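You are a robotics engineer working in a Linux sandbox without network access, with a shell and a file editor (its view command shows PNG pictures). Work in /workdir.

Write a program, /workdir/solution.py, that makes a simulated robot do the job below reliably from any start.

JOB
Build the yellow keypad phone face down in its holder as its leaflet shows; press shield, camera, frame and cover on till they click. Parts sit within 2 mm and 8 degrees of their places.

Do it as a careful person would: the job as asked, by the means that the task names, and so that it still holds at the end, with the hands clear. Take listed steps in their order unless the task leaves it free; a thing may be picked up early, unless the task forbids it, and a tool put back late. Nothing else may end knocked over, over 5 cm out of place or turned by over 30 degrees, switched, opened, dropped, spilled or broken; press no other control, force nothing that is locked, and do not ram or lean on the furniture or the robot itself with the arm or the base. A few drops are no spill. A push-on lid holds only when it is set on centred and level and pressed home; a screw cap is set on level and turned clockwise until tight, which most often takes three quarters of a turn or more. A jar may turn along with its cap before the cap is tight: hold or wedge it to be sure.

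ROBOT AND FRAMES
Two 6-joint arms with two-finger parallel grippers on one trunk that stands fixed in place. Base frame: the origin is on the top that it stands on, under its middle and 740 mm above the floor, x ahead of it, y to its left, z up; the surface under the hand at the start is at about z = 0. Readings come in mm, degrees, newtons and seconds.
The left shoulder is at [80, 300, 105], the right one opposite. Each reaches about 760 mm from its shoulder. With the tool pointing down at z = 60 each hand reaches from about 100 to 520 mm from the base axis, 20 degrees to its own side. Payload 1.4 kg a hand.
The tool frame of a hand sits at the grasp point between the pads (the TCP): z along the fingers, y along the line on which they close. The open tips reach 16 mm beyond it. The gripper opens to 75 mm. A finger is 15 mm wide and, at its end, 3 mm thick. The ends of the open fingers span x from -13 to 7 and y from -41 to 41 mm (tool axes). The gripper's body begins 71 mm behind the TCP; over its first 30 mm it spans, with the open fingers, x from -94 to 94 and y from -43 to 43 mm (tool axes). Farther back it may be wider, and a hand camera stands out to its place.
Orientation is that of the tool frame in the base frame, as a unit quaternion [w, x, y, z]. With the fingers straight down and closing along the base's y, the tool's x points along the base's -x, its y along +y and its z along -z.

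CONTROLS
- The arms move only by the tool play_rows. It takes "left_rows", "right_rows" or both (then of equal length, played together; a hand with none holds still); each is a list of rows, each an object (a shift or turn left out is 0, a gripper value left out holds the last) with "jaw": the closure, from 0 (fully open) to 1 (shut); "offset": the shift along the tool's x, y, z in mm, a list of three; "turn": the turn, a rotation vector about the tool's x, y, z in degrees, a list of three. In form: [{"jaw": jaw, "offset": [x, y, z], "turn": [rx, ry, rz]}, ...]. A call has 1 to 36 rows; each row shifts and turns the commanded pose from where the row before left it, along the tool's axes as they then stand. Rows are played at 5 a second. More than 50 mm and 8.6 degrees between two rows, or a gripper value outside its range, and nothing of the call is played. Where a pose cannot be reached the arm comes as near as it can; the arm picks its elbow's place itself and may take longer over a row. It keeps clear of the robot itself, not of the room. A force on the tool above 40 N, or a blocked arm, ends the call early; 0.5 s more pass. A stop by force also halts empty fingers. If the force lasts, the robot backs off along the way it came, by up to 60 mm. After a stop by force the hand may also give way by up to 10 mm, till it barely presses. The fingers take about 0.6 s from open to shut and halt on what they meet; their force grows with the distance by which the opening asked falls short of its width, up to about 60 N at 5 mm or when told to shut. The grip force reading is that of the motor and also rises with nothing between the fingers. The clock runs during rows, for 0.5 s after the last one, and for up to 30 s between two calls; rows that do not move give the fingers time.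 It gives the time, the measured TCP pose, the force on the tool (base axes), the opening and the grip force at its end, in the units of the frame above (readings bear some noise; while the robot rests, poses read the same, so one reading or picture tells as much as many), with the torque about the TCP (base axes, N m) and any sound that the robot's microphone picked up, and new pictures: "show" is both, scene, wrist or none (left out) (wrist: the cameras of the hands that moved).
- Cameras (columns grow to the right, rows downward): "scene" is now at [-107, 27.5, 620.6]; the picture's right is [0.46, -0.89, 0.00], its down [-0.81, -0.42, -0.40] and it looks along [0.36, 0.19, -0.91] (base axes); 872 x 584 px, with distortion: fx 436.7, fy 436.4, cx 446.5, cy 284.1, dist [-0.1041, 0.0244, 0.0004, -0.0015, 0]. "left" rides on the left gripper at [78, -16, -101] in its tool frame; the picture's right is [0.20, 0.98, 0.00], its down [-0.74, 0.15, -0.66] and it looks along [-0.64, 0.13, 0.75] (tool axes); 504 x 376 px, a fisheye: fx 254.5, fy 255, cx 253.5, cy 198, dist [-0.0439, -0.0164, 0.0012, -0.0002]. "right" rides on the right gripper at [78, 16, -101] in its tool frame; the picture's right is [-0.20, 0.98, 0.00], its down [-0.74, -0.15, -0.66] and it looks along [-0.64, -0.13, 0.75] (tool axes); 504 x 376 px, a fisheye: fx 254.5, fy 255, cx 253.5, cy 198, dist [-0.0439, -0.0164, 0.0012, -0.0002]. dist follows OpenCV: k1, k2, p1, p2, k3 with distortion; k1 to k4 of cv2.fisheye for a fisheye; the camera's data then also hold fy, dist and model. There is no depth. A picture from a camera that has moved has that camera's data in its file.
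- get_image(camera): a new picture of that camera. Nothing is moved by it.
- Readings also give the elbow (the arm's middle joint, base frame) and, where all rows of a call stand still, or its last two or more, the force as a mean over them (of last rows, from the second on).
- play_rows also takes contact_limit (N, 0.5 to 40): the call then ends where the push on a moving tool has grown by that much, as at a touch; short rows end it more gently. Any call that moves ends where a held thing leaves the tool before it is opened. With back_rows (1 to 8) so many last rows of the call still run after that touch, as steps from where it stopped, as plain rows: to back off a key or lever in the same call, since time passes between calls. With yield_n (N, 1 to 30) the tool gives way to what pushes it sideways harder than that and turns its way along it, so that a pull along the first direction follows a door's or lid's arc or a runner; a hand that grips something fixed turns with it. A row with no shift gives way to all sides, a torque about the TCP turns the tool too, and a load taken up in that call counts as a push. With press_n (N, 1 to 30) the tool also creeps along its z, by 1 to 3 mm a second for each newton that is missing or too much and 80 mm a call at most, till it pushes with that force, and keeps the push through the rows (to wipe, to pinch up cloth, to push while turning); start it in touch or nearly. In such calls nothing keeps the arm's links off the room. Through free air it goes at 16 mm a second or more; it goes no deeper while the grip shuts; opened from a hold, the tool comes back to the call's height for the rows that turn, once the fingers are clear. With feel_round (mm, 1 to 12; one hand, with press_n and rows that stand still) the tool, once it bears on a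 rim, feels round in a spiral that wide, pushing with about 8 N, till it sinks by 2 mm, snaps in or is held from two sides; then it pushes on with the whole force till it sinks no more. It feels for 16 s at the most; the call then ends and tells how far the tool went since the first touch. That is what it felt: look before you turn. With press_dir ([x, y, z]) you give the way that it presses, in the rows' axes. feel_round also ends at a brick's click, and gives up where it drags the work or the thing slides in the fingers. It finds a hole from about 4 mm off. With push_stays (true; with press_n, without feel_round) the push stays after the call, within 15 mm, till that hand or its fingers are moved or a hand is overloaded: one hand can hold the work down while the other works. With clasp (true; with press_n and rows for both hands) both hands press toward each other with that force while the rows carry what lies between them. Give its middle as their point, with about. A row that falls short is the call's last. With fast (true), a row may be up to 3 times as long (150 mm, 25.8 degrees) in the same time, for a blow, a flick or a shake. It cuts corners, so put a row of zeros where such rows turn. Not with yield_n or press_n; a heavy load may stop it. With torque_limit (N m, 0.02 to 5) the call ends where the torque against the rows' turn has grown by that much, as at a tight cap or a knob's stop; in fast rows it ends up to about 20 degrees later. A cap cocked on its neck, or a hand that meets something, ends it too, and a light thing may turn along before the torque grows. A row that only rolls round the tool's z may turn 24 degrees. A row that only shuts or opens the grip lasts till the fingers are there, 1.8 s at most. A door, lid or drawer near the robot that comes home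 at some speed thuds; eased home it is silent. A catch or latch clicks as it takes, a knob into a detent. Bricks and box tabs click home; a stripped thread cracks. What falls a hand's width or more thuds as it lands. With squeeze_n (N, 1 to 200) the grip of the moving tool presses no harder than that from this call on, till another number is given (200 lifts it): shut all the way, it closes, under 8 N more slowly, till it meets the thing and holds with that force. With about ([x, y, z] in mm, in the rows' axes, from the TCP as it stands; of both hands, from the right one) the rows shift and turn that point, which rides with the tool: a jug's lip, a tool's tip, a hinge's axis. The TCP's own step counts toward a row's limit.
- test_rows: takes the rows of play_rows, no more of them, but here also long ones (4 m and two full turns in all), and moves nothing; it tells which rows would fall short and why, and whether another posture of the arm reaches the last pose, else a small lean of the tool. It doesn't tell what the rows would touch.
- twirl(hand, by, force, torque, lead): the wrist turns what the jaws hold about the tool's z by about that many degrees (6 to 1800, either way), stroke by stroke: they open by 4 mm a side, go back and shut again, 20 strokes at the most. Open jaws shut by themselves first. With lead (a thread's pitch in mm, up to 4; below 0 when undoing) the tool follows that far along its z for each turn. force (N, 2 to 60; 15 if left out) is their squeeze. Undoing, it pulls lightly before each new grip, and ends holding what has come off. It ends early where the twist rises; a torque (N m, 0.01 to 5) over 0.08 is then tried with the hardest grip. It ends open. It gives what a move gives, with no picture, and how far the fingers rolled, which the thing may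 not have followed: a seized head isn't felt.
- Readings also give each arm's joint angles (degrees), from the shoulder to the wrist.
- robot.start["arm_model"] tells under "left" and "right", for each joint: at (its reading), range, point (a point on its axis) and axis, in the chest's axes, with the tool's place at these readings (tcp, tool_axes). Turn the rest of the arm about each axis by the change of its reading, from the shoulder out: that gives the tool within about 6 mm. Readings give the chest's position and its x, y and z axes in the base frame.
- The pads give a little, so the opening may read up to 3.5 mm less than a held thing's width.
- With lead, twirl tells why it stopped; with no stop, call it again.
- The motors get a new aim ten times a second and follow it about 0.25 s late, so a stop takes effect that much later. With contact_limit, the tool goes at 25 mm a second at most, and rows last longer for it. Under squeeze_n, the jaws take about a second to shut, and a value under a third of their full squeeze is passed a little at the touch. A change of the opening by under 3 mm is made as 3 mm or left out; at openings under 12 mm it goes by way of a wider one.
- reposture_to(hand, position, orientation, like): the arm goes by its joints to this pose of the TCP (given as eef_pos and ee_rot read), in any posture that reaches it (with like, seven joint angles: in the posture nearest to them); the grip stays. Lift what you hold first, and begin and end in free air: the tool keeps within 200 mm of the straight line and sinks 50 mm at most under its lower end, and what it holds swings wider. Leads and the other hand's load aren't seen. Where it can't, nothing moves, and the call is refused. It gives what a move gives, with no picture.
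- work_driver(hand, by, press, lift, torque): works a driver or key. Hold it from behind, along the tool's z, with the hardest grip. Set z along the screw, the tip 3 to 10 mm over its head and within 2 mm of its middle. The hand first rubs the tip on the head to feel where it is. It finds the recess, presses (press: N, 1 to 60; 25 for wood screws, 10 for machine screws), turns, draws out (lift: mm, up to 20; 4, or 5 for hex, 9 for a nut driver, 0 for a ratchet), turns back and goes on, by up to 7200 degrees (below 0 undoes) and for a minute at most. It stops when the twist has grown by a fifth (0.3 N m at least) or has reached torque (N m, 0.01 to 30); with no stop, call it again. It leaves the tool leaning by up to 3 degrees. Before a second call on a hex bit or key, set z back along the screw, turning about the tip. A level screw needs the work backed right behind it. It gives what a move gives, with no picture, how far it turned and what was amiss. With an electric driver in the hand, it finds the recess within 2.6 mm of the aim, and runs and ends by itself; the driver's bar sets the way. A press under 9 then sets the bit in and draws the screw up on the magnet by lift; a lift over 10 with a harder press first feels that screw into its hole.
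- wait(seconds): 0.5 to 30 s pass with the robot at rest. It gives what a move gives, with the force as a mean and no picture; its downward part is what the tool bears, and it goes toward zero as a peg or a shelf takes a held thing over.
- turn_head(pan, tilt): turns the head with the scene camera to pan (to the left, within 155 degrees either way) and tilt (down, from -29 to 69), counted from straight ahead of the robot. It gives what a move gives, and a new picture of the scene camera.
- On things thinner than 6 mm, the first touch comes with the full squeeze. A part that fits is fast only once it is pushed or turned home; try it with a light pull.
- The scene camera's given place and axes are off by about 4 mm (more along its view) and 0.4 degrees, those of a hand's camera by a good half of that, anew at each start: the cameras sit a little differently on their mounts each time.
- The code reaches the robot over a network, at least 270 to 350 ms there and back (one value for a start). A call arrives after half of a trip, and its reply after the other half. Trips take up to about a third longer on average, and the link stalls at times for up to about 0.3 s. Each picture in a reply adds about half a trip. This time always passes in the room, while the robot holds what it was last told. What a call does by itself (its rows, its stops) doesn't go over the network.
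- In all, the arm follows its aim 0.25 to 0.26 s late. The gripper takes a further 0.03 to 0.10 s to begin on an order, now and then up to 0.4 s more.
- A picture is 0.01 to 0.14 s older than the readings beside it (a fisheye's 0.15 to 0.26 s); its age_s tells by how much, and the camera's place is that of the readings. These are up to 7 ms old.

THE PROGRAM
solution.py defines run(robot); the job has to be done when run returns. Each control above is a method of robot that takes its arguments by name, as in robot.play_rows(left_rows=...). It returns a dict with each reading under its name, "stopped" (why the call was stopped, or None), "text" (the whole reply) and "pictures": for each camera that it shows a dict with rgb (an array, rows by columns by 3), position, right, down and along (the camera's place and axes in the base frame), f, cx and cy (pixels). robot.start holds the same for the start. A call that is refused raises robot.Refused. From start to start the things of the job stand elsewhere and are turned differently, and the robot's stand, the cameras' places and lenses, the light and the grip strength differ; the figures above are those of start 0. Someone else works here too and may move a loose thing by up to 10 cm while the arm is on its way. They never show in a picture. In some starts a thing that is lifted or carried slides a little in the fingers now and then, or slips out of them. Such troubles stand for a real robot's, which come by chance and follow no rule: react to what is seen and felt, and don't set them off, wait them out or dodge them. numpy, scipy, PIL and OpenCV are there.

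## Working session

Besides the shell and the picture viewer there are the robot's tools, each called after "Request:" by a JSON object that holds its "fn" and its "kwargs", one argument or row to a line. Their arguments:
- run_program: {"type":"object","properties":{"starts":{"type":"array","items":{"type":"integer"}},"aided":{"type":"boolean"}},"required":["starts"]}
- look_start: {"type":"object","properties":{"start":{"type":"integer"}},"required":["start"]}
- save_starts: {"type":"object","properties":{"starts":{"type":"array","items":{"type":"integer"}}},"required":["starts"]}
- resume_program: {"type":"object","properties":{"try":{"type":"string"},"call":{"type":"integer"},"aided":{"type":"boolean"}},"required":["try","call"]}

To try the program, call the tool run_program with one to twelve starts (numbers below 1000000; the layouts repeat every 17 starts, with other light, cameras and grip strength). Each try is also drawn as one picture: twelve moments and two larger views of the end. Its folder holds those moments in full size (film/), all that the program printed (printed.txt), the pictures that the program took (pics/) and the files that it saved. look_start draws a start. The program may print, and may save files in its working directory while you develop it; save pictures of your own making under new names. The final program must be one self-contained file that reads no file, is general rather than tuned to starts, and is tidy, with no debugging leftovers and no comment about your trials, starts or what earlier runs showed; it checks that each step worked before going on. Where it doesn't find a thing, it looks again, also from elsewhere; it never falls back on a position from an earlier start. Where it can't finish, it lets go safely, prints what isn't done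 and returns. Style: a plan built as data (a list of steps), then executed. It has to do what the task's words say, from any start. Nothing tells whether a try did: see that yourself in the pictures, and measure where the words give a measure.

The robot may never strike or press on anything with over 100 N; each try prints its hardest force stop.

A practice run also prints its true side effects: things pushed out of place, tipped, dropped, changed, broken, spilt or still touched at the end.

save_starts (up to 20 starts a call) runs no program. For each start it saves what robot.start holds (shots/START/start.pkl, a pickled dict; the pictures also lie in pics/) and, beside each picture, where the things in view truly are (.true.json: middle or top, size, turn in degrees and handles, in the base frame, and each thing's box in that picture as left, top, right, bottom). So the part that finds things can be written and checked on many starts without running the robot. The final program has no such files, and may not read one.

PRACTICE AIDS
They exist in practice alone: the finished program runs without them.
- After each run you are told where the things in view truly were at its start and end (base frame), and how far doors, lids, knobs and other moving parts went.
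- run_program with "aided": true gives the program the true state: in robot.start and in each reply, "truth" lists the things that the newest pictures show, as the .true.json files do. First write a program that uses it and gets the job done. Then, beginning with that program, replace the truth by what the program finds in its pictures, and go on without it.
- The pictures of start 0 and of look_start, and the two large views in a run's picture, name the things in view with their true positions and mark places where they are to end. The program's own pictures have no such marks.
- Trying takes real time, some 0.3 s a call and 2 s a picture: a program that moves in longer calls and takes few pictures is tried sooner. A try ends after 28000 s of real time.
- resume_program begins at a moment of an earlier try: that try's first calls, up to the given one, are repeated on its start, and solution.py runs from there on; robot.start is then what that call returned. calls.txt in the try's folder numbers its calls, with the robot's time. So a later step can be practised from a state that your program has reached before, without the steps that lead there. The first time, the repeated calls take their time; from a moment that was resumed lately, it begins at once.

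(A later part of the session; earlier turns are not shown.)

```bash
cd /workdir/dev; cat src/g_hand.py
```

```text
# ---------------------------------------------------------------- the hands

DRAG = np.array([0.35, 0.65, 0.42, 0.4, 0.5, 0.5])      # friction: how far each joint trails its command
STIFFNESS = np.radians([80, 80, 80, 20, 20, 20])        # N m for a degree
SAG = np.array([0, -0.05, 0.1, 0, 0, 0])
# Errors of an arm's readings: joint offsets, joint gains per 100 degrees, the foot's pose, and what those leave over.
OFFSET, GAIN, FOOT, LOOSE = slice(0, 6), slice(6, 12), slice(12, 18), slice(18, 24)
LOOSE_DOUBT = np.array([0.5, 0.5, 0.45, 0.15, 0.15, 0.12]) ** 2
ARM_DOUBT = np.diag(np.r_[np.array([0.4, 0.4, 0.5, 2.2, 1.8, 2.2] + [0.5] * 6 + [15, 15, 15, 0.2, 0.3, 0.2]) ** 2, LOOSE_DOUBT])
OPEN = 75.0
SHOULDER, ROLL, FINE_JOINTS = np.eye(6)[1], np.eye(6)[5], [1, 3, 4, 5]


class Trouble(Exception):
    """Something did not go as it should, and may be tried again."""


class Gone(Trouble):
    """A part is not where the map has it."""


class Missed(Trouble):
    """A grasp did not take."""


class Stuck(Exception):
    """A step cannot be done."""


class Hand:
    """One arm with its gripper and camera. Goals are true poses, as far as the map knows them."""

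    def __init__(self, robot, world, side):
        self.robot, self.world, self.side, self.camera = robot, world, side, side + " camera"
        self.chain = Chain(robot.start, side)
        self.angles, self.sag, self.drag = self.chain.rest, SAG.copy(), DRAG.copy()
        self.foot, self.holding, self.clicks = self.chain.points[0, :2], None, 0
        self.resume()
        self.slot = world.reserve(side, ARM_DOUBT)
        world.arms[side] = self
        world.state[self.slot][[OFFSET.start + 1, FOOT.start + 4]] = 0.7, -0.9
        world.measure(None, side, self.chain.home, (1.5, 1.5, 2.5, 50, 50, 50))
        mount = inv(self.chain.home) @ Picture(robot.start["pictures"][side], self.camera).read
        world.put(self.camera, side, mount, doubt_of(1.6, 1.6, 2.2, 0.2, 0.2, 0.2))
        world.put(side + " fingers", side, np.eye(4), np.zeros((6, 6)))
        self.note(robot.start)

    def true_pose(self, angles=None):
        """The hand's pose at these readings, and how it depends on the arm's errors."""
        angles = self.angles if angles is None else angles
        errors, travel = self.world.state[self.slot], (angles - self.chain.rest) / 100
        angles = angles + errors[OFFSET] + errors[GAIN] * travel
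        foot = pose(self.chain.points[0])
        place = foot @ nudge(errors[FOOT]) @ inv(foot) @ self.chain.hand(angles) @ nudge(errors[LOOSE])
        slope = self.chain.jacobian(angles)
        return place, np.hstack([slope, slope * travel, adjoint(inv(place) @ foot), np.eye(6)])

    @property
    def place(self):
        return self.true_pose()[0]

    def readings_for(self, goal):
        """The joint readings at which the hand truly has this pose, or None."""
        angles = self.chain.solve(goal)
        for _ in range(3):
            if angles is not None:
                angles = self.chain.solve(goal @ inv(self.true_pose(angles)[0]) @ self.chain.hand(angles), angles)
        return angles

    def reaches(self, goal):
        return self.chain.room(self.readings_for(goal)) > 2.5

    def permits(self, goal):
        """Whether the robot lets the hand come down to this pose without meeting itself."""
        angles = self.readings_for(goal)
        rows = copy.copy(self).rows([self.over(angles, max(0.0, 110 - goal[2, 3])), angles], pace=4)
        return "every row is in reach" in self.robot.test_rows(**{self.side + "_rows": rows})["text"]

    def bearing(self, point):
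        return np.degrees(np.arctan2(point[1] - self.foot[1], point[0] - self.foot[0]))

    def distance(self, point):
        return np.linalg.norm(point[:2] - self.foot)

    def note(self, reply):
        """Takes in the readings; the position, which is given more finely, refines the angles."""
        angles = np.array(reply[self.side + "_joint angles"])[self.chain.joints]
        miss = carry(HAND @ inv(self.chain.hand(angles)), reply[self.side + "_eef_pos"])
        angles = angles + np.linalg.pinv(self.chain.jacobian(angles, inv(HAND))[:3]) @ miss
        share = 0.7 * np.exp(-np.linalg.norm(angles - self.angles) / 60) if (angles != self.angles).any() else 1.0
        self.world.fade(np.arange(len(self.world.state))[self.slot][LOOSE], share, LOOSE_DOUBT)
        self.reply, self.angles, self.width = reply, angles, reply[self.side + "_width"]
        self.clicks += "snap" in reply.get("text", "")

    def resume(self):
        """Takes the command to be where the arm stands."""
        self.aim = self.angles - self.sag
        self.command = self.chain.hand(self.aim) @ inv(HAND)

    def rows(self, aims, pace):
        """Rows that take the command through these joint angles, with the height changing evenly."""
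        rows = []
        for aim in aims:
            start, end = self.chain.hand(self.aim), self.chain.hand(aim)
            way = [self.chain.hand(self.aim + share * (aim - self.aim)) for share in np.linspace(0, 1, 5)]
            legs = 4 * np.array([step_of(inv(one) @ other) for one, other in zip(way, way[1:])])
            count = int(max(np.linalg.norm(legs[:, :3], axis=1).max() / 38, np.linalg.norm(legs[:, 3:], axis=1).max() / 7,
                            np.abs(aim - self.aim).max() / 9) / pace) + 1
            for share in np.arange(1, count + 1) / count:
                there = self.chain.hand(self.aim + share * (aim - self.aim))
                there[2, 3] = start[2, 3] + share * (end[2, 3] - start[2, 3])
                step = step_of(inv(self.command) @ there @ inv(HAND))
                offset, spin = step[:3].round(1), step[3:].round(2)
                rows.append({"offset": offset.tolist(), "turn": spin.tolist()})
                self.command = self.command @ nudge(np.r_[offset, spin])
            self.aim = aim
        return rows

    def play(self, aims, pace=1.0, opening=None, look=False, **options):
        rows = self.rows(aims, pace)
        if opening is not None:
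            rows[0]["jaw"] = float(np.clip(1 - opening / OPEN, 0, 1))
        for first in range(0, len(rows), 36):
            show = {"show": "wrist"} if look and first + 36 >= len(rows) else {}
            self.note(self.robot.play_rows(**{self.side + "_rows": rows[first:first + 36]}, **show, **options))
            if self.reply["stopped"] or any(words in self.reply["text"] for words in ("out of reach", "short", "would meet")):
                self.resume()
                raise Trouble(f"the {self.side} arm stopped short: {self.reply['stopped'] or 'out of reach'}")

    def drive(self, angles, by_way_of=(), **options):
        """Takes the joints to these readings: each is led by its friction's lag, then left at ease."""
        way = angles - (by_way_of[-1] if len(by_way_of) else self.angles)
        far, moving = np.abs(way) > 1.0, np.abs(way) > 0.03
        edge = angles - self.sag + np.sign(way) * self.drag * moving
        lead_in = [edge - way * min(0.5, 2.0 / np.abs(way).max())] if np.abs(way).max() > 2.5 else []
        self.play([stop - self.sag for stop in by_way_of] + lead_in + [edge] * 3 + [angles - self.sag], **options)
        miss = np.clip(self.angles - angles, -0.8, 0.8) * moving
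        self.sag = np.clip(self.sag + miss * np.where(far, 0.5, 0.3), -0.8, 0.8)
        self.drag = np.clip(self.drag + np.where(far, 0.3 * (DRAG - self.drag), -0.3 * miss * np.sign(way)), 0.1, 1.0)

    def slopes(self, angles=None):
        """The hand's pose, and how its x, y, z and yaw in the base frame change with each joint."""
        place, slope = self.true_pose(angles)
        return place, np.vstack([place[:3, :3] @ slope[:3, OFFSET], place[2, :3] @ slope[3:, OFFSET]])

    def shoulder(self, rise, angles=None):
        """The change of the readings by which the shoulder alone raises the hand by so much."""
        return SHOULDER * rise / self.slopes(angles)[1][2, 1]

    def over(self, angles, rise):
        """The readings at which the hand stands higher by so much: straight up, or else by the shoulder alone."""
        straight = self.readings_for(raised(self.true_pose(angles)[0], rise))
        return straight if self.chain.room(straight) > 2.5 else angles + self.shoulder(rise, angles)

    def stance(self, goal):
        angles = self.readings_for(goal)
        if self.chain.room(angles) < 1.0:
            raise Trouble(f"the {self.side} hand cannot get there")
        return angles

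    def rise(self, height, **options):
        self.drive(self.angles + self.shoulder(height), **options)

    def sink(self, depth, **options):
        """Lowers the hand gently by so much, to bear with about 3 N on what it meets there."""
        self.play([self.angles - self.sag + self.shoulder(-depth) + SHOULDER * (DRAG + 0.6)] * 4, pace=0.08, **options)

    def trim(self, goal, within, yaw_within, heights=(-np.inf, np.inf)):
        """Nudges shoulder and wrist toward the goal, unless the hand is near enough. Tells whether it was.

        While the hand is within `heights` of the goal, only the place counts where the shoulder would set it down.
        """
        angles = self.angles.copy()
        for _ in range(3):
            place, slope = self.slopes(angles)
            error = np.r_[goal[:3, 3] - place[:3, 3], rotvec(goal[:3, :3] @ place[:3, :3].T)[2]]
            angles[FINE_JOINTS] += np.linalg.solve(slope[:, FINE_JOINTS], error)
        change = angles - self.angles
        shifts = np.linalg.norm(slope[:2], axis=0) * np.abs(change)
        level = heights[0] <= self.place[2, 3] - goal[2, 3] <= heights[1]
        wanted = np.array([False, not level, False, shifts[3] > within, shifts[4] > within, abs(change[5]) > yaw_within])
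        if wanted.any():
            run_up = [] if level else [self.angles + SHOULDER * (min(change[1], 0) - 2.0)] * 2
            self.drive(self.angles + change * wanted, run_up, look=True)
        return not wanted.any()

    def ease(self):
        """The command that takes the strain off the hand and leaves it where it is."""
        return self.angles - self.sag + SHOULDER * 0.3

    def leaning(self, force):
        """The command with which the hand, where it stands, pushes with this force."""
        torques = self.slopes()[1][:3].T @ force * 180 / np.pi / 1000
        return self.angles - self.sag + torques / STIFFNESS + SHOULDER * DRAG

    def grip(self, opening, squeeze=200, look=False):
        """Opens or shuts the fingers and waits for them."""
        rows = [{"jaw": float(np.clip(1 - opening / OPEN, 0, 1))}, {}]
        for _ in range(3):
            self.note(self.robot.play_rows(**{self.side + "_rows": rows}, squeeze_n=squeeze, **{"show": "wrist"} if look else {}))
            if abs(self.width - opening) < 3 or self.reply[self.side + "_grasp_force"] > min(squeeze, 20) / 2:
                break

    def picture(self):
        """The picture of the last reply, or else a new one, with the gripper marked as hidden."""
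        reply = self.reply if self.side in (self.reply.get("pictures") or {}) else self.robot.get_image(camera=self.side)
        picture = Picture(reply["pictures"][self.side], self.camera)
        hand = self.world.pose(self.side, self.camera)
        picture.hidden |= picture.outline(carry(hand, PALM))
        picture.fingers = np.zeros_like(picture.hidden)
        for side in (-1, 1):
            sections = [np.c_[finger_section(z, self.width, side), np.full(4, z)] for z in FINGER_SECTIONS[:, 0]]
            for pair in zip(sections, sections[1:]):
                picture.fingers |= picture.outline(carry(hand, np.vstack(pair)))
        return picture
```

```bash
cd /workdir/dev; cat src/h_sight.py src/i_bench.py
```

```text
# ---------------------------------------------------------------- looking

VIEW_DOUBT = doubt_of(0.12, 0.12, 0.2, 0.12, 0.12, 0.06)     # what no single picture can get better than


def assemble(world, name, without=None):
    """The prisms of a thing with all that lies on it."""
    prisms = list(LOOKS[name])
    for child in world.children(name):
        if child != without:
            place = world.places[child]
            prisms += moved(assemble(world, child, without), *place[:3, 3], yaw_of(place))
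    return prisms


def stack_of(world, name):
    """All that a thing lies in or on, from the bottom up, and the thing itself."""
    return (stack_of(world, world.parents[name]) if world.parents[name] in LOOKS else []) + [name]


def root_of(world, name):
    return stack_of(world, name)[0]


def cover_of(world, picture, name):
    """The pixels that a thing may cover."""
    shape = Shape(assemble(world, name))
    corners = [(x, y, z) for x in (shape.low[0] - 1, shape.high[0] + 1) for y in (shape.low[1] - 1, shape.high[1] + 1)
               for z in (0, shape.high[2])]
    return picture.outline(carry(world.pose(name, picture.camera), corners))


def observe(world, picture, name, hidden, without=None, least=0.36, slack=None, over=None):
    """Aligns a thing's model with a picture and, if they match, tells the map. Returns the fit.

    With `slack`, a thing that is not where the map expects it is taken to have moved by about so much.
    `over` names what is behind a held thing.
    """
    shape = Shape(assemble(world, name, without))
    guess, slope = world.between(picture.camera, name)
    doubt = slope @ world.cov @ slope.T + VIEW_DOUBT
    eye = inv(guess)[:3, 3]
    low, high = np.maximum(shape.low, eye - 1.7 * eye[2]), np.minimum(shape.high, eye + 1.7 * eye[2])
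    if eye[2] < 20 or (high - low)[:2].min() < 4:
        return Fit(guess, np.zeros((6, 6)))
    pixel = np.linalg.norm(eye - np.clip(eye * (1, 1, 0), low + (high - low) / 4, high - (high - low) / 4)) / picture.focal[0]
    cell = max(0.7 * pixel, np.sqrt(np.prod((high - low)[:2]) / 60000))
    if without:
        hidden = hidden | cover_of(world, picture, without)
    root = over or root_of(world, name)
    backdrop = None if root == name else (Shape(assemble(world, root, name)), world.pose(root, picture.camera))
    start, reach = guess, 3 * np.sqrt(doubt[0, 0] + doubt[1, 1] + doubt[2, 2] / 2)
    if reach > 9 * cell:
        turns = 2 * np.sqrt(doubt[5, 5]) * np.linspace(-1, 1, 5) if doubt[5, 5] > 2 else [0]
        for _, start in search(picture, shape, guess, reach, turns, max(2 * cell, reach / 30), hidden):
            pass
    if reach > 4 * cell:
        start = fit(picture, shape, guess, doubt, 2 * cell, start, hidden, (low, high), backdrop, 6).place
    found = fit(picture, shape, guess, doubt, cell, start, hidden, (low, high), backdrop)
    step = step_of(inv(guess) @ found.place)
    found.surprise = np.sqrt(step @ np.linalg.solve(doubt, step))
    if slack is not None and found.seen > 0.15 and (found.match < least or found.surprise > 4.5):
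        world.loosen(name, slack)
        return observe(world, picture, name, hidden, without, least, over=over)
    found.taken = found.match > least and found.seen > 0.15 and found.surprise < 7
    if found.taken:
        world.learn(slope, doubt, step, found.information)
    return found


def observe_fingers(world, hand):
    """Learns how the hand's camera sits on its mount from the look of the empty fingers."""
    picture, shape = hand.picture(), Shape(fingers_look(hand.width), FINGER_SECTIONS[0, 0])
    guess, slope = world.between(hand.camera, hand.side + " fingers")
    doubt = slope @ world.cov @ slope.T + doubt_of(0.15, 0.1, 0.25, 0.02, 0.02, 0.02)
    window = ((-10, -hand.width / 2 - 12), (42, hand.width / 2 + 12))
    found = fit(picture, shape, guess, doubt, 1.2, window=window)
    found = fit(picture, shape, guess, doubt, 0.5, found.place, window=window)
    if found.match > 0.8:
        world.learn(slope, doubt, step_of(inv(guess) @ found.place), found.information)
    return found


def fixture_at(world, place, margin):
    """The holder or rack that a pose lies on or close by, or None."""
    gaps = {name: (np.abs((inv(world.pose(name)) @ place)[:2, 3]) - LOOKS[name][0][0].max(0)).max() for name in FIXTURES}
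    name = min(gaps, key=gaps.get)
    return name if gaps[name] < margin else None


def radius_of(name):
    return np.hypot(*PARTS[name].size[:2]) / 2


def underside(name, inset=0.0):
    """A grid of points over a part's underside."""
    x, y = np.meshgrid(*(np.linspace(inset - size / 2, size / 2 - inset, 2 + int(size / 2)) for size in PARTS[name].size[:2]))
    return np.c_[x.ravel(), y.ravel(), np.zeros(x.size)]


class Relief:
    """How high the things on the map stand over the table, each a millimetre wider than it is."""
    CORNER, CELL = np.array([0.0, -750.0]), 0.5

    def __init__(self, world, without=None):
        self.heights = np.zeros((3000, 1400), np.float32)
        places = {name: world.pose(name) for name in LOOKS if name in world.places and without not in stack_of(world, name)}
        tops = [carry(places[name], np.c_[outline, np.full(len(outline), high)]) for name in places for outline, _, high, _ in LOOKS[name]]
        for top in sorted(tops, key=lambda top: top[:, 2].max()):
            corners = np.round((top[:, :2] - self.CORNER) / self.CELL * 16).astype(np.int32)
            cv2.fillPoly(self.heights, [corners], float(top[:, 2].max()), shift=4)
        self.heights = cv2.dilate(self.heights, cv2.getStructuringElement(cv2.MORPH_ELLIPSE, (5, 5)))

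    def gaps(self, place, points):
        """How high some points of a frame lie over the relief."""
        points = carry(place, points)
        x, y = np.clip(np.round((points[:, :2] - self.CORNER) / self.CELL), 0, np.array(self.heights.shape[::-1]) - 1).astype(int).T
        return points[:, 2] - self.heights[y, x]
# ---------------------------------------------------------------- moving and looking

CLEAR = 56.0            # height at which the finger ends travel over the work
HIGH = 115.0            # height at which they clear everything else on the table
SLID = doubt_of(1.5, 0.02, 1.0, 0.05, 3, 0.05)      # in the hand's frame
SHIFTED = doubt_of(1.5, 1.5, 1.0, 3, 3, 3)


class Bench:
    """The two hands and the map, with the moves and looks that all steps share."""

    def __init__(self, robot):
        self.robot, self.world = robot, Map()
        self.hands = [Hand(robot, self.world, side) for side in ("left", "right")]
        self.active = None

    def park(self, hand):
        way = 1 if hand.side == "left" else -1
        up = hand.over(hand.angles, max(0.0, HIGH - hand.place[2, 3]))
        hand.drive(hand.stance(hand_pose((240, 485 * way, 150), 45 * way, 25)), [up])
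        if self.active is hand:
            self.active = None

    def make_way(self, hand):
        if self.active not in (None, hand):
            self.park(self.active)

    def cramped(self, place):
        """Whether the gripper's body is close to the foot of an arm with the hand in this pose."""
        return place[2, 3] < 100 and min(hand.distance(carry(place, (0, 0, 100))) for hand in self.hands) < 200

    def reaches(self, hand, goal):
        if not hand.reaches(goal):
            return False
        if self.cramped(goal):
            self.make_way(hand)
            return hand.permits(goal)
        return True

    def travel(self, hand, goal, rise, **options):
        """Up, across and down to some height over a pose, with the other hand out of the way."""
        self.make_way(hand)
        self.active, here, there = hand, hand.place, hand.stance(goal)
        cruise = HIGH if self.cramped(here) or self.cramped(goal) else np.clip(max(here[2, 3], goal[2, 3]), CLEAR, HIGH)
        stops = [hand.over(hand.angles, max(0.0, cruise - here[2, 3])), hand.over(there, max(rise, cruise - goal[2, 3]))]
        near = np.linalg.norm((goal - here)[:2, 3]) < 45 and here[2, 3] > goal[2, 3] + rise - 14 and not self.cramped(goal)
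        hand.drive(hand.over(there, rise), [] if near else stops, look=True, **options)

    def hover(self, point, height):
        """Points the nearer hand at a point from some height over it, as steeply as it can. Returns that hand."""
        for hand in sorted(self.hands, key=lambda hand: hand.distance(point) - 60 * (hand is self.active)):
            for pitch in (0, 5, 10, -10, 15, 20, -20, 25, 30, 35, 40):
                goal = hand_pose(point, hand.bearing(point), pitch) @ pose((0, 0, height / np.cos(np.radians(pitch))))
                if self.reaches(hand, goal):
                    self.travel(hand, goal, 0, opening=OPEN)
                    return hand
        raise Trouble("no hand gets over that place")

    def circle(self, hand):
        """Rolls the wrist to either side, and yields before and after each turn: the camera has then moved."""
        middle = hand.angles
        yield
        for side in (1, -1):
            angles = middle + 40 * side * ROLL
            if self.reaches(hand, hand.true_pose(angles)[0]):
                hand.drive(angles, look=True)
                yield

    def view(self, hand):
        """A picture of the hand's camera, whose place is corrected by the fixtures that it shows."""
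        picture = hand.picture()
        picture.hidden |= grow(picture.fingers, 2)
        for name in FIXTURES:
            observe(self.world, picture, name, None)
        picture.place = self.world.pose(picture.camera)
        return picture

    def sight(self, hand, names, slack=None):
        """Looks with a hand's camera at things and at what they lie on. Returns the fit of each."""
        world, picture = self.world, hand.picture()
        hidden = grow(picture.fingers, 2).astype(np.uint8)
        if hand.holding:
            hidden |= cover_of(world, picture, hand.holding)
        lying = [name for name in names if name != hand.holding]
        stack = stack_of(world, lying[0]) if lying else [None]
        for lower, upper in zip(stack, stack[1:]):
            observe(world, picture, lower, hidden, without=upper if len(lying) == 1 and stack[0] == "holder" else None)
        fits = {name: observe(world, picture, name, hidden, slack=slack) for name in lying}
        if hand.holding in names:
            turned = adjoint(world.pose(hand.side, hand.holding))
            fits[hand.holding] = observe(world, picture, hand.holding, grow(picture.fingers, 1).astype(np.uint8),
                                         slack=turned @ SLID @ turned.T, over=stack[0])
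        return fits

    def look(self, hand, *names, slack=None):
        """Tells whether all these things are seen where they should be, unless they are out of view."""
        fits = self.sight(hand, names, slack).values()
        return all(found.taken or found.seen < 0.15 for found in fits) and any(found.taken for found in fits)

    def fingertip(self, name, spot, hands=None):
        """The hand that best reaches a spot on a thing with its shut fingers, and its pose in the thing's frame."""
        point = carry(self.world.pose(name), spot)
        options = itertools.product(hands or self.hands, range(0, 31, 5))
        for hand, pitch in sorted(options, key=lambda option: option[1] + 4 * (option[0] is not self.active)):
            goal = hand_pose(point, hand.bearing(point), pitch) @ pose((6.4 if pitch else 1, 0, 0))
            if self.reaches(hand, goal):
                return hand, inv(self.world.pose(name)) @ goal
        raise Trouble(f"no hand reaches the {name}")

    def touch(self, hand, name, stand):
        """Sets the shut fingers gently on a thing, with the hand in this pose of the thing's frame."""
        def goal():
            return self.world.pose(name) @ stand

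        self.travel(hand, goal(), 24, opening=0, squeeze_n=10)
        if not self.look(hand, name):
            raise Trouble(f"the {name} is not to be seen")
        hand.drive(hand.stance(goal()) + hand.shoulder(6), look=True)
        for _ in range(3):
            self.look(hand, name)
            if hand.trim(goal(), 0.8, 10):
                break
        hand.sink(hand.place[2, 3] - goal()[2, 3] + 1, look=True)
        self.look(hand, name)
        say('  touch', name, err(hand, goal()), hand.reply[hand.side + '_contact_force'])

    def feel(self, hand, name, stand, within):
        """Takes in that the hand bears on something, and so stands as high as this pose in a thing's frame."""
        error = hand.place[2, 3] - (self.world.pose(name) @ stand)[2, 3]
        say('  feel', name, error)
        if abs(error) < within:
            place = inv(self.world.pose(name)) @ raised(hand.place, -error)
            self.world.measure(name, hand.side, place, (99, 99, 0.2, 99, 99, 99))
```

```bash
cd /workdir/dev; cat src/k_moves.py src/l_parts.py
```

```text
# ---------------------------------------------------------------- planning how to move a part

MOST_ROLL = 125.0


@dataclass
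class Berth:
    """A place where a part can be set down: its seat, or somewhere to take hold of it anew."""
    host: str
    place: np.ndarray
    seat: bool = False


@dataclass
class Grasp:
    hold: np.ndarray        # the hand's pose in the part's frame
    kind: tuple             # the axis along which the fingers close, and which way round the hand is
    opening: float
    clearance: float        # how far the hand could go down from there
    fit_for_seat: bool
    cost: float


@dataclass
class Move:
    name: str
    hand: Hand
    grasp: Grasp
    berth: Berth
    cost: float


def hold_for(part, axis, yaw, pitch, shift, tips):
    """The hand's pose in a part's frame, with the pads' touching patch at `shift` from the middle of its sides."""
    lean = np.radians(abs(pitch))
    patch = min(5.5, 0.5 * min(part.size[2] - tips, 3.0) / max(np.tan(lean), 1e-3))
    middle = flat(0, 0, tips + patch * np.sin(lean), yaw - 90 * axis) @ hand_pose((shift, 0, 0), 0, pitch)
    return middle @ pose((6.4 - patch if pitch >= 0 else patch - 4.6, 0, 0))


def finger_sweep(width, opening):
    """Points of the space through which the fingers shut from an opening to a width, in the hand's frame."""
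    points = []
    for height in (0, 1.5, 3, 5, 8, 12, 18, 26, 36):
        (near, _), _, (far, outer), _ = finger_section(height, opening, 1)
        x, y = np.meshgrid(*(np.linspace(a, b, 2 + int((b - a) / 2)) for a, b in ((near, far), (width / 2 + 1, outer))))
        points += [np.c_[x.ravel(), side * y.ravel(), np.full(x.size, height)] for side in (-1, 1)]
    return np.vstack(points)


class Planner:
    """Chooses the hand, the grasp and the place to go to for a part that is on the map."""

    def __init__(self, bench, name, misses):
        self.bench, self.world, self.name, self.part, self.misses = bench, bench.world, name, PARTS[name], misses
        self.relief = Relief(bench.world, name)
        corners = np.vstack([carry(self.world.pose(fixture), np.pad(LOOKS[fixture][0][0], ((0, 0), (0, 1)))) for fixture in FIXTURES])
        self.span = corners[:, 1].min(), corners[:, 1].max()

    def plan(self, to_seat=True):
        """A move straight to the seat if that is easy, or else to a place from which it is; None if there is none."""
        source, to_seat = self.world.pose(self.name), to_seat and self.part.host
        moves = [self.best(source, self.seats())] if to_seat else [None]
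        if not moves[0] or moves[0].cost > 45:
            moves.append(self.best(source, self.stages(), onward=to_seat))
        return min(filter(None, moves), key=lambda move: move.cost + 25 * (not move.berth.seat), default=None)

    def seats(self):
        return [Berth(self.part.host, flat(*self.part.seat, spin), True) for spin in range(0, 360, self.part.same)]

    def stages(self):
        """Free places on the racks. A part on its side is set down there tipped so far that it falls on its back."""
        part, small = self.part, radius_of(self.name) < 35
        spots = [(part.rack, (*part.slot, RACK_TOP))] if part.rack else []
        spots += [(other.rack, (*other.slot, 6 if small and other.rack == BIG else RACK_TOP)) for other in PARTS.values()
                  if other is not part and (other.size[0] > 30 and part.tips[0] >= 0 if small else other.rack == BIG)]
        tipped = np.eye(4) if part.host else pose((0, 0, 0.5 + 0.35 * part.size[1]), turn("x", -45))
        return [Berth(rack, flat(*spot, yaw) @ tipped) for rack, spot in spots for yaw in range(0, 360, 45 if small else 180)
                if self.relief.gaps(self.world.pose(rack) @ flat(*spot, yaw), underside(self.name, -3)).min() > -1.5]

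    def place_of(self, berth):
        return self.world.pose(berth.host) @ berth.place

    def grasps(self, source, easy):
        """The grasps whose fingers keep clear of everything round a part that lies in this pose."""
        part, deeper = self.part, 0.0 if easy else 0.5 * min(sum(self.misses.values()), 2) * (self.part.tips[1] < 0)
        tips, pitches = np.mean(part.tips) - deeper, range(0, 21, 5) if easy else range(-25, 51, 5)
        for axis in range(2 if part.host and part.size[1] < OPEN - 8 else 1):
            width, scale = part.size[axis], max(1.0, part.size[1 - axis] / 20)
            sweeps = [(width + margin, finger_sweep(width, width + margin)) for margin in (12, 6, 3.5)]
            rank = part.grips.find("xy"[axis])
            for yaw, pitch, shift in itertools.product((90, 270), pitches, (0,) if easy else (0, 2, -2, 4, -4)):
                hold = hold_for(part, axis, yaw, pitch, shift * scale, tips)
                for tight, (opening, sweep) in enumerate(sweeps):
                    clearance = self.relief.gaps(source @ hold, sweep).min()
                    lift = max(0.0, 0.3 - clearance)
                    if tips + lift < max(part.size[2] - 0.7, 0.45):
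                        plain = rank >= 0 and abs(shift * scale) <= 2 and tips + lift < part.tips[1] + 0.3 and pitch <= 35
                        cost = (abs(pitch) + 3 * (pitch < 0) + 8 * max(rank, 0) + 3 * abs(shift) + 6 * tight + 10 * lift
                                + 15 * self.misses[axis, yaw] * (not easy))
                        yield Grasp(raised(hold, lift), (axis, yaw), opening, clearance + lift, plain, cost)
                    if lift == 0:
                        break

    def awkwardness(self, hand, place):
        """What a pose of the hand costs: for the wrist's roll, the arm's reach, and a camera over unknown ground."""
        roll, camera = abs(wrap(yaw_of(place) - hand.bearing(place[:3, 3]))), carry(place, (-90, 0, 110))[1]
        outside = max(0.0, self.span[0] - camera, camera - self.span[1])
        return np.inf if roll > MOST_ROLL else 0.02 * roll + 0.01 * hand.distance(place[:3, 3]) + 0.3 * outside

    def best(self, source, berths, onward=False, easy=False):
        """The cheapest move from a pose to one of some berths; with `onward`, one from which the seat is easy to reach."""
        targets, options = [self.place_of(berth) for berth in berths], []
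        for grasp, hand in itertools.product(list(self.grasps(source, easy)), self.bench.hands):
            cost = grasp.cost + self.awkwardness(hand, source @ grasp.hold)
            ends = [(self.awkwardness(hand, target @ grasp.hold), index) for index, target in enumerate(targets)
                    if cost < np.inf and (grasp.fit_for_seat or not berths[index].seat)]
            ends = sorted(end for end in ends if end[0] < np.inf)
            if ends:
                options.append((cost + ends[0][0], cost, grasp, hand, ends))
        leads_on = functools.cache(lambda index: self.best(targets[index], self.seats(), easy=True) is not None)
        for _, cost, grasp, hand, ends in sorted(options, key=lambda option: option[0]):
            if self.bench.reaches(hand, source @ grasp.hold):
                width = self.part.size[grasp.kind[0]]
                sweep = finger_sweep(width, width + 8)
                for end_cost, index in ends:
                    end = targets[index] @ grasp.hold
                    if ((berths[index].seat or self.relief.gaps(end, sweep).min() > -1.0) and self.bench.reaches(hand, end)
                            and (not onward or leads_on(index))):
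                        return Move(self.name, hand, grasp, berths[index], cost + end_cost)
        return None
# ---------------------------------------------------------------- handling parts


def nearest_seat(world, name):
    part = PARTS[name]
    return flat(*part.seat, np.round(yaw_of(world.pose(name, part.host)) / part.same) * part.same)


def lie_of(world, name):
    """How a part lies in the frame of its seat."""
    return inv(nearest_seat(world, name)) @ world.pose(name, PARTS[name].host)


def pick(bench, move):
    """Takes a part by its sides and lifts it."""
    world, hand, name, grasp, part = bench.world, move.hand, move.name, move.grasp, PARTS[move.name]
    axis, planned = grasp.kind[0], world.places[name]
    width, window = part.size[axis], (part.tips[1] - part.tips[0]) / 2

    def goal():
        return world.pose(name) @ grasp.hold

    relief, sweep = Relief(world), finger_sweep(width - 6, grasp.opening + 6)
    hover = 6.5 - min(0.0, *(relief.gaps(goal() @ pose((x, 0, 0)), sweep).min() for x in (-3, 3)))
    bench.travel(hand, goal(), hover + 19, opening=grasp.opening)
    if not bench.look(hand, name, slack=doubt_of(4, 4, 0.3, 0.3, 0.3, 5)):
        raise Gone(f"the {name} is not where it was")
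    if np.linalg.norm((world.places[name] - planned)[:2, 3]) > 4:
        raise Trouble(f"the {name} has shifted")
    hand.drive(hand.stance(goal()) + hand.shoulder(hover), look=True)
    for _ in range(4):
        if not bench.look(hand, name):
            raise Gone(f"the {name} is not where it was")
        if hand.trim(goal(), (grasp.opening - width) / 8, 2.0):
            break
    on_floor = grasp.clearance < 2.5 and world.parents[name] != part.host
    if on_floor:
        hand.sink(hand.place[2, 3] - goal()[2, 3] + grasp.clearance + 1, look=True)
        bench.look(hand, name)
        bench.feel(hand, name, raised(grasp.hold, -grasp.clearance), 2.5)
    if not on_floor or grasp.clearance > window + 0.1 or abs(hand.place[2, 3] - goal()[2, 3] + grasp.clearance) > 1:
        for attempt in range(10):
            slack = window + 0.06 * max(attempt - 3, 0)
            if hand.trim(goal(), 0.8, 1.0, (-slack, slack)):
                break
            if not bench.look(hand, name) or tilt_of(inv(goal()) @ hand.place) > 6:
                raise Missed(f"the fingers do not get round the {name}")
    say('  pick err', err(hand, goal()))
    hand.grip(0, part.squeeze)
    if not width - 3.5 < hand.width < width + 1.5:
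        raise Missed(f"the fingers did not close on the {name}")
    order = [0, 1, 2, 3, 4, 5] if axis else [1, 0, 2, 4, 3, 5]
    world.hand_to(name, hand.side)
    world.loosen(name, doubt_of(*np.array([0.3, 3, 0.2, 3, 0.7, 5])[order]))
    world.measure(hand.side, name, inv(grasp.hold), np.array([99, 0.1, 99, 0.3, 99, 0.3])[order])
    hand.holding = name
    hand.drive(hand.over(hand.angles, 25), [hand.angles + hand.shoulder(8)], look=True)
    if hand.width < width - 3.5:
        raise Missed(f"the {name} did not come up with the fingers")
    bench.look(hand, name)
    say('  in hand', step_of(inv(grasp.hold) @ world.pose(hand.side, name)), hand.width)


def insert(bench, move):
    """Lines the held part up over its seat by sight, sets it down there and lets go."""
    world, hand, name, part, seat = bench.world, move.hand, move.name, PARTS[move.name], move.berth.place

    def goal(rise=0.0):
        return raised(world.pose(part.host) @ seat @ world.pose(hand.side, name), rise)

    for rise in (22, 34):
        bench.travel(hand, goal(), rise)
        if bench.look(hand, part.host, name, slack=SHIFTED):
            break
    else:
        raise Trouble(f"the {name} and the {part.host} are not both to be seen")
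    say('  in hand', step_of(inv(move.grasp.hold) @ world.pose(hand.side, name)), hand.width)
    hand.drive(hand.stance(goal(part.depth)) + hand.shoulder(12), look=True)
    bench.look(hand, part.host, name)
    hand.drive(hand.stance(goal(part.depth)) + hand.shoulder(6), look=True)
    for jitter in ((0, 0), (0, 0), (0.5, 0), (-0.5, 0), None):
        for attempt in range(8):
            bench.look(hand, part.host)
            within = part.play * (0.45 + 0.04 * attempt)
            if hand.trim(pose((*(jitter or (0, 0)), 0)) @ goal(part.depth), within, np.degrees(2 * within / max(part.size[:2]))):
                break
        say('  lined', step_of(inv(seat) @ world.pose(name, part.host)), attempt)
        hand.sink(hand.place[2, 3] - goal()[2, 3], look=True)
        bench.look(hand, part.host, name)
        lie = inv(seat) @ world.pose(name, part.host)
        ray = lie[:3, 3] - (inv(seat) @ world.pose(hand.camera, part.host))[:3, 3]
        offset = lie[:2, 3] + ray[:2] / ray[2] * (np.clip(lie[2, 3], 0, part.depth + part.proud) - lie[2, 3])
        low = lie[2, 3] < part.depth + part.proud or hand.place[2, 3] < (world.pose(part.host) @ seat)[2, 3] + 1.0
        say('  down ', step_of(lie), offset, low, hand.reply[hand.side + '_contact_force'], true(name))
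        if jitter is None or low and np.abs(offset).max() < part.play + 0.15:
            break
        hand.drive(hand.stance(goal(part.depth)) + hand.shoulder(6), [hand.angles + hand.shoulder(11)], look=True)
    release(bench, move, min(max(12.2, part.size[move.grasp.kind[0]] + 4.5), part.room))


def lay_down(bench, move):
    """Sets the held part down on a rack."""
    world, hand, name, berth = bench.world, move.hand, move.name, move.berth

    def goal():
        return world.pose(berth.host) @ berth.place @ world.pose(hand.side, name)

    bench.travel(hand, goal(), 22)
    bench.look(hand, berth.host, name)
    hand.drive(hand.stance(goal()) + hand.shoulder(8), look=True)
    for _ in range(3):
        bench.look(hand, berth.host)
        if hand.trim(goal(), 0.7, 3):
            break
    hand.sink(hand.place[2, 3] - goal()[2, 3])
    release(bench, move, max(14, PARTS[name].size[move.grasp.kind[0]] + 8))
    world.put(name, berth.host, berth.place, doubt_of(1.5, 1.5, 0.15, 0.3, 0.3, 4))


def release(bench, move, opening):
    """Takes the strain off the hand, lets go of the held part and draws the fingers up clear of it."""
    hand = move.hand
    hand.play([hand.ease()] * 2)
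    hand.grip(opening)
    bench.world.hand_to(move.name, move.berth.host)
    hand.holding = None
    hand.rise(16, pace=0.2)


def inspect(bench, names, clicked):
    """Looks at parts in the phone from three sides, and returns those that do not lie flat in their seats."""
    world = bench.world
    for name in names:
        part = PARTS[name]
        tilt = np.degrees(1.2 / np.array(part.size[1::-1]))
        seat = raised(nearest_seat(world, name), part.proud * (name not in clicked))
        world.put(name, part.host, seat, doubt_of(1, 1, 1, *tilt, 2 * tilt.min()))
    world.loosen("shell", doubt_of(0.4, 0.4, 0, 0, 0, 0.3))
    middle = np.mean([world.pose(name)[:3, 3] for name in names], axis=0)
    hand, views = bench.hover(middle, CLEAR - middle[2]), Counter()
    for _ in bench.circle(hand):
        views.update(name for name, found in bench.sight(hand, names, SHIFTED).items() if found.taken)
    bad = []
    for name in names:
        part, lie = PARTS[name], lie_of(world, name)
        rise = lie[2, 3] - part.proud * (name not in clicked)
        say('RESULT', name, step_of(lie), views[name], true(name))
        if views[name] < 2 or rise > 0.55 * part.depth or np.abs(lie[:2, 3]).max() > part.play + 0.6:
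            bad.append(name)
    return bad


def press(bench, name, spot, clicked):
    """Presses on a spot of a part with the shut fingers, harder and harder, until `clicked()` holds."""
    hand, stand = bench.fingertip(name, spot)
    bench.touch(hand, name, stand)
    for force in (8, 14, 20, 26, 32):
        if not clicked():
            hand.play([hand.leaning(np.array([0, 0, -force]))] * 4, pace=0.3)
            say('  press', force, err(hand, bench.world.pose(name) @ stand), hand.reply[hand.side + '_contact_force'], sounds(hand.reply))
    hand.play([hand.ease()] * 2, pace=0.3)
    hand.rise(16, pace=0.3)
```

```bash
cd /workdir/dev; cat src/m_job.py src/j_find.py
```

```text
# ---------------------------------------------------------------- the job

PLAN = [
    ("survey",), ("take_stock",), ("gauge_fingers",),
    ("fit", "shell"),
    ("fit", "earpiece"), ("fit", "keypad"), ("fit", "display"), ("check", "shell", "earpiece", "keypad", "display"),
    ("fit", "board"),
    ("fit", "camera"), ("press", "camera"), ("fit", "shield"), ("press", "shield"),
    ("fit", "motor"), ("fit", "lamp"),
    ("fit", "sim"), ("fit", "speaker"), ("check", "motor", "lamp", "sim", "speaker"),
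    ("fit", "frame"), ("press", "frame"),
    ("fit", "battery"),
    ("fit", "cover"), ("press", "cover"), ("check", "shell"),
]


class Job:
    """The steps of the plan. Each returns once it has worked, and raises Stuck if it cannot be done."""

    def __init__(self, robot):
        self.bench = Bench(robot)
        self.world, self.finder = self.bench.world, Finder(self.bench)
        self.move = None            # the move that is under way
        self.clicked, self.clicks_before = set(), {}

    def survey(self):
        """Learns how the hands' cameras sit, and finds holder and racks with the head's camera."""
        bench, world = self.bench, self.world
        for hand in bench.hands:
            observe_fingers(world, hand)
            bench.park(hand)
            for opening in (45, 18):
                hand.grip(opening, look=True)
                observe_fingers(world, hand)
        for pan, tilt in ((0, 62), (25, 60), (-25, 60), (0, 48)):
            picture = Picture(bench.robot.turn_head(pan=pan, tilt=tilt)["pictures"]["scene"], "scene")
            world.put("scene", None, picture.read, doubt_of(4, 4, 5, 0.4, 0.4, 0.4))
            if all([name in world.places or self.spot_fixture(picture, name) for name in FIXTURES]):
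                return
        raise Stuck("the holder and both racks are not to be seen")

    def spot_fixture(self, picture, name):
        world, doubt = self.world, doubt_of(10, 10, 0.2, 0.05, 0.05, 3)
        stock = [part for part in PARTS if PARTS[part].rack == name]
        world.put(name, None, flat(340, 0, 0, -90), doubt)
        for part in stock:
            world.put(part, name, flat(*PARTS[part].slot, RACK_TOP), doubt_of(0.4, 0.4, 0.1, 0.2, 0.2, 0.7))
        for _, thing in search(picture, Shape(assemble(world, name)), world.pose(name, "scene"), 460, range(-40, 41, 4), 3.0):
            place = world.pose("scene") @ thing
            world.put(name, None, flat(*place[:2, 3], 0, yaw_of(place)), doubt)
            found = observe(world, picture, name, None)
            if found.taken and found.likeness > SURE:
                return True
        for thing in stock + [name]:
            world.forget(thing)
        return False

    def take_stock(self):
        """Looks over the racks, and takes the parts that are not in their slots off the map."""
        bench, world = self.bench, self.world
        for rack, spots in ((BIG, [(85, 0, 0), (-85, 0, 0)]), (SMALL, [(0, -65, 0), (0, 65, 0)])):
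            likeness = dict.fromkeys(world.children(rack), 0.0)
            for spot in spots:
                view = bench.view(bench.hover(carry(world.pose(rack), spot), HIGH))
                for name in likeness:
                    likeness[name] = max(likeness[name], observe(world, view, name, None).likeness)
            say('stock', {name: round(value, 2) for name, value in likeness.items()})
            for name in likeness:
                if likeness[name] < 0.35:
                    world.forget(name)

    def gauge_fingers(self):
        """Each hand touches some flat tops within its reach, to learn where its fingers end."""
        bench = self.bench
        for hand in sorted(bench.hands, key=lambda hand: hand is not bench.active):
            for name, spot in (("battery", (0, 0, 5.3)), ("holder", (0, 0, 22)), ("board", (0, 10, 1.3))):
                try:
                    stand = bench.fingertip(name, spot, [hand])[1] if name in self.world.places else None
                    if stand is not None and tilt_of(stand) < 12:
                        bench.touch(hand, name, stand)
                        bench.feel(hand, name, stand, 1.6)
                        hand.rise(16)
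                except Trouble:
                    self.recover()

    def fit(self, name):
        """Puts a part in its seat from wherever it lies, and goes on until it is seen to sit well."""
        misses = Counter()
        for _ in range(14):
            try:
                posture = self.finder.find(name)
                if self.at_seat(posture) and not inspect(self.bench, [name], self.clicked):
                    return
                self.shift(posture, misses)
            except Trouble as trouble:
                say('TROUBLE', trouble)
                self.recover(trouble)
        raise Stuck(f"the {name} does not go into its seat")

    def at_seat(self, posture):
        part = PARTS[posture]
        if part.host not in self.world.places:
            return False
        lie = step_of(lie_of(self.world, posture))
        return self.world.parents[posture] == part.host or np.abs(lie[:3]).max() < 3 and np.abs(lie[3:]).max() < 10

    def shift(self, posture, misses, to_seat=True):
        """Picks a part up and takes it to its seat, or else to a rack."""
        bench = self.bench
        self.move = move = Planner(bench, posture, misses).plan(to_seat)
        if move is None:
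            self.finder.lose(posture)
            raise Trouble(f"no hand can take the {posture}")
        say(move.hand.side, posture, 'kind', move.grasp.kind, 'hold', step_of(move.grasp.hold), 'open', move.grasp.opening, 'clear', move.grasp.clearance, 'to', move.berth.host, step_of(move.berth.place), 'cost', move.cost)
        self.clicks_before[posture] = self.clicks()
        try:
            pick(bench, move)
        except Missed:
            misses[move.grasp.kind] += 1
            raise
        (insert if move.berth.seat else lay_down)(bench, move)
        if not PARTS[posture].host:
            self.finder.lose(posture)

    def check(self, *names):
        """Looks over parts again before they are covered, and puts right those that have been disturbed."""
        for name in inspect(self.bench, names, self.clicked):
            self.fit(name)

    def clicks(self):
        return sum(hand.clicks for hand in self.bench.hands)

    def press(self, name):
        """Presses a part till it clicks. One that does not is taken out and put in again."""
        def clicked():
            return self.clicks() > self.clicks_before[name]

        for _ in range(3):
            try:
                for spot in PARTS[name].spots * 2:
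                    if not clicked():
                        press(self.bench, name, spot, clicked)
                say('PRESSED', name, clicked())
                if not clicked():
                    self.shift(name, Counter())
            except Trouble as trouble:
                say('TROUBLE', trouble)
                self.recover(trouble)
            if clicked():
                self.clicked.add(name)
                return
            self.fit(name)
        raise Stuck(f"the {name} does not click")

    def recover(self, trouble=None):
        """Gets the hand empty and clear of the work, and the map right about what it held."""
        hand, move = self.bench.active, self.move
        if isinstance(trouble, Gone):
            self.finder.lose(move.name)
        if hand is None:
            return
        hand.play([hand.ease()] * 3, pace=0.3)
        if hand.holding and hand.width > PARTS[move.name].size[move.grasp.kind[0]] - 3.5:
            self.put_aside()
        elif hand.holding:
            self.finder.lose(hand.holding)
            hand.holding = None
        elif hand.width > 1.5 and hand.reply[hand.side + "_grasp_force"] > 5:
            hand.grip(max(12.2, hand.width + 4.5))
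        if hand.place[2, 3] < CLEAR - 5:
            hand.drive(hand.over(hand.angles, CLEAR - hand.place[2, 3]), [hand.angles + hand.shoulder(8)], pace=0.5)

    def put_aside(self):
        """Lays the held part down on a rack, from where it can be taken anew."""
        bench, move = self.bench, self.move
        hand, planner = move.hand, Planner(bench, move.name, Counter())
        holds = [self.world.pose(hand.side, move.name), move.grasp.hold]
        for hold, berth in itertools.product(holds, planner.stages()):
            end = planner.place_of(berth) @ hold
            if planner.awkwardness(hand, end) < np.inf and bench.reaches(hand, end):
                self.world.places[move.name] = inv(hold)
                lay_down(bench, Move(move.name, hand, move.grasp, berth, 0.0))
                return self.finder.lose(move.name)
        raise Stuck(f"there is nowhere to put the {move.name}")

    def withdraw(self):
        if self.bench.active:
            self.bench.park(self.bench.active)


def run(robot):
    job = Job(robot)
    for index, (step, *arguments) in enumerate(PLAN):
        say('=====', step, *arguments)
        try:
            getattr(job, step)(*arguments)
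        except (Stuck, Trouble, robot.Refused) as trouble:
            print(f"Stopped: {trouble}. Not done:", ", ".join(" ".join(step) for step in PLAN[index:]))
            break
    job.withdraw()
# ---------------------------------------------------------------- finding a part that may lie anywhere

LOW = 48.0                      # height of the finger ends over a part for a close look
SURE, LIKELY = 0.45, 0.25       # likenesses
FAR = 545.0                     # the leaflet stands beyond this
LEANS = [(np.cos(angle), np.sin(angle), 0) for angle in np.radians(np.arange(0, 360, 60))]


@dataclass
class Lead:
    likeness: float
    posture: str            # the part's name, or that of its look on its side
    place: np.ndarray


def postures_of(name):
    return [name, ON_SIDE[name]] if name in ON_SIDE else [name]


def loose_doubt(posture):
    tilt = 8 if radius_of(posture) > 12 else 4
    return doubt_of(4, 4, 6, tilt, tilt, 10)


def lead_to(posture, likeness, place):
    """A part on its side shows little of itself, so that its likeness counts for less."""
    return Lead(likeness - (0 if PARTS[posture].host else 0.15), posture, place)


def sightings(world, view, name, plane, reach, thorough):
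    """Leads to where a view shows a part on a level plane, within reach of its origin; the best first."""
    backdrops = {fixture: (Shape(assemble(world, fixture)), inv(view.place) @ world.pose(fixture)) for fixture in FIXTURES}
    pixel, leads = np.linalg.norm((view.place - plane)[:3, 3]) / view.focal[0], []
    for posture in postures_of(name):
        shape, radius, doubt = Shape(LOOKS[posture]), radius_of(posture), loose_doubt(posture)
        cell = max(0.8 * pixel, radius / 16)
        yaws = np.arange(0, PARTS[posture].same, min(30, np.degrees(2.5 * cell / radius)))
        found = search(view, shape, inv(view.place) @ plane, reach, yaws, cell, count=3)
        if thorough and posture == name:
            leaning = []
            for axis in LEANS:
                half = np.abs(np.cross(axis, (0, 0, 1))) @ PARTS[name].size / 2
                rise = min(0.45 * half, 14)
                lean = pose(rotation=turn(axis, np.degrees(np.arcsin(rise / half))))
                leaning += search(view, shape, inv(view.place) @ raised(plane, rise), reach, yaws, cell, count=2, lean=lean)
            found += sorted(leaning, key=lambda pair: -pair[0])[:4]
        for _, thing in found:
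            backdrop = backdrops.get(fixture_at(world, view.place @ thing, radius + 5))
            rough = fit(view, shape, thing, doubt, 1.5 * cell, backdrop=backdrop, rounds=6)
            fine = fit(view, shape, thing, doubt, max(0.7 * pixel, radius / 50), rough.place, backdrop=backdrop, rounds=6)
            leads.append(lead_to(posture, fine.likeness, view.place @ fine.place))
    return sorted(leads, key=lambda lead: -lead.likeness)


def triangulate(world, views, lead):
    """A lead as several views bear it out, worked out on a map of its own."""
    sketch, posture = Map(), lead.posture
    for name in LOOKS:
        if name in world.places:
            sketch.put(name, world.parents[name], world.places[name], np.zeros((6, 6)))
    parent = fixture_at(world, lead.place, radius_of(posture) + 5)
    sketch.put(posture, parent, inv(world.pose(parent)) @ lead.place, loose_doubt(posture))
    for _ in range(2):
        sketch.reserve(posture, loose_doubt(posture))
        likenesses = []
        for view in views:
            sketch.put(view.camera, None, view.place, doubt_of(0.3, 0.3, 0.3, 0.08, 0.08, 0.08))
            found = observe(sketch, view, posture, None, least=0.25)
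            likenesses.append(found.likeness * found.taken)
    return lead_to(posture, np.sort(likenesses)[-2:].mean(), sketch.pose(posture))


def settle(world, name):
    """Takes in that a part rests on what is under it, and that it lies level unless it is propped up."""
    relief, place, points = Relief(world, name), world.pose(name), underside(name, 1.5)
    level = tilt_of(place) < 3 or np.median(relief.gaps(place, points)) < 1.8
    place, tilt = (flat(*place[:3, 3], yaw_of(place)), 0.3) if level else (place, 99)
    gaps = relief.gaps(place, points)
    gaps = gaps[np.abs(gaps) < 3.5]
    rest = raised(place, -np.percentile(gaps, 25 if level else 0)) if len(gaps) else place
    world.measure(None, name, rest, (99, 99, (0.3 if level else 1.0) if len(gaps) else 99, tilt, tilt, 99))


class Finder:
    """Searches the table with the hands' cameras for parts that are not on the map."""

    def __init__(self, bench):
        self.bench, self.world = bench, bench.world
        self.leads, self.hints, self.round = {name: [] for name in PARTS if PARTS[name].host}, {}, None

    def lose(self, posture):
        """Takes a part off the map, with all that lies in it, and keeps in mind where it was."""
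        for child in self.world.children(posture):
            self.lose(child)
        name = next(name for name in self.leads if posture in postures_of(name))
        self.hints[name], self.leads[name] = self.world.pose(posture)[:2, 3], []
        self.world.forget(posture)

    def posture(self, name):
        return next((posture for posture in postures_of(name) if posture in self.world.places), None)

    def find(self, name):
        """Makes sure that a part is on the map, and returns the name under which it is there."""
        if not self.posture(name) and not any(self.tour(name, spots) for spots in self.tours(name)):
            raise Stuck(f"the {name} is nowhere to be seen")
        return self.posture(name)

    def raster(self, xs, ys):
        middle = self.world.pose("holder")[1, 3]
        return [(x, middle + y) for column, y in enumerate(ys) for x in xs[::-1 if column % 2 else 1]]

    def usual_round(self):
        """The places about the holder, going on from the one that was looked at last."""
        self.round = self.round or deque(self.raster((160, 310, 460), (30, -120, -270, 180)))
        for _ in range(len(self.round)):
            self.round.rotate(-1)
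            yield self.round[-1]

    def tours(self, name):
        """Lists of places to look at: where the part was last, round that, and then all over the table, twice."""
        if name in self.hints:
            hint = self.hints.pop(name)
            yield [hint]
            yield [hint + offset for offset in ((-60, -60), (60, -60), (60, 60), (-60, 60))]
        yield self.usual_round()
        yield self.raster((150, 240, 380, 460), (-45, -195, -320, 105, 255, 405))

    def tour(self, name, spots):
        if self.follow(name, SURE):
            return True
        for x, y in spots:
            self.scout(name, np.array((np.clip(x, 150, 460), y, 0)))
            if self.follow(name, SURE):
                return True
        return self.follow(name, LIKELY)

    def scout(self, wanted, spot):
        """Looks at a place from high up, and notes leads to all parts that are missing."""
        try:
            view = self.bench.view(self.bench.hover(spot, HIGH))
        except Trouble:
            return
        holder, planes = self.world.pose("holder"), [(flat(*spot[:2], 2), 110)]
        if np.abs(holder[:2, 3] - spot[:2]).max() < 130:
            planes.append((raised(holder, -Relief(self.world).gaps(holder, underside("shell")).mean()), 70))
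        for name, leads in self.leads.items():
            for plane, reach in planes if not self.posture(name) else []:
                found = sightings(self.world, view, name, plane, reach, name == wanted)
                leads += [lead for lead in found if lead.likeness > LIKELY and lead.place[0, 3] < FAR]
                say(' scout', np.array(spot), name, [(l.posture[-4:], round(l.likeness, 2), l.place[:3, 3].round().tolist()) for l in found[:2]])

    def follow(self, name, least):
        """Goes after the best few leads of at least this likeness. Tells whether one led to the part."""
        for _ in range(3):
            lead = max(self.leads[name], key=lambda lead: lead.likeness, default=None)
            if lead is None or lead.likeness < least:
                break
            self.leads[name] = [other for other in self.leads[name] if np.linalg.norm((other.place - lead.place)[:2, 3]) > 15]
            if self.confirm(name, lead):
                return True
        return False

    def confirm(self, name, lead):
        """Looks at a lead from three sides, high up and then close by, and puts the part on the map if it is there."""
        bench, world = self.bench, self.world
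        for close in (False, True):
            point = lead.place[:3, 3]
            try:
                hand = bench.hover(point, LOW if close else HIGH - point[2])
            except Trouble:
                return False
            views = [bench.view(hand) for _ in bench.circle(hand)]
            bottom = carry(lead.place, underside(lead.posture))[:, 2].min()
            leads = [lead] + sightings(world, views[0], name, flat(*point[:2], max(bottom, 0)), 12 + radius_of(name) / 4, True)[:3]
            lead = max((triangulate(world, views, one) for one in leads), key=lambda one: one.likeness)
            say(' confirm', lead.posture, lead.likeness, step_of(lead.place), tilt_of(lead.place), len(views), true(name))
            if lead.likeness < (SURE if close else LIKELY + 0.05) or not -8 < lead.place[2, 3] < 50:
                return False
        world.put(lead.posture, hand.camera, inv(views[-1].place) @ lead.place, doubt_of(0.7, 0.7, 1.5, 2, 2, 2))
        world.hand_to(lead.posture, fixture_at(world, lead.place, radius_of(name) + 5))
        settle(world, lead.posture)
        say(' FOUND', lead.posture, world.parents[lead.posture], step_of(world.pose(lead.posture)), true(name))
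        return True
```

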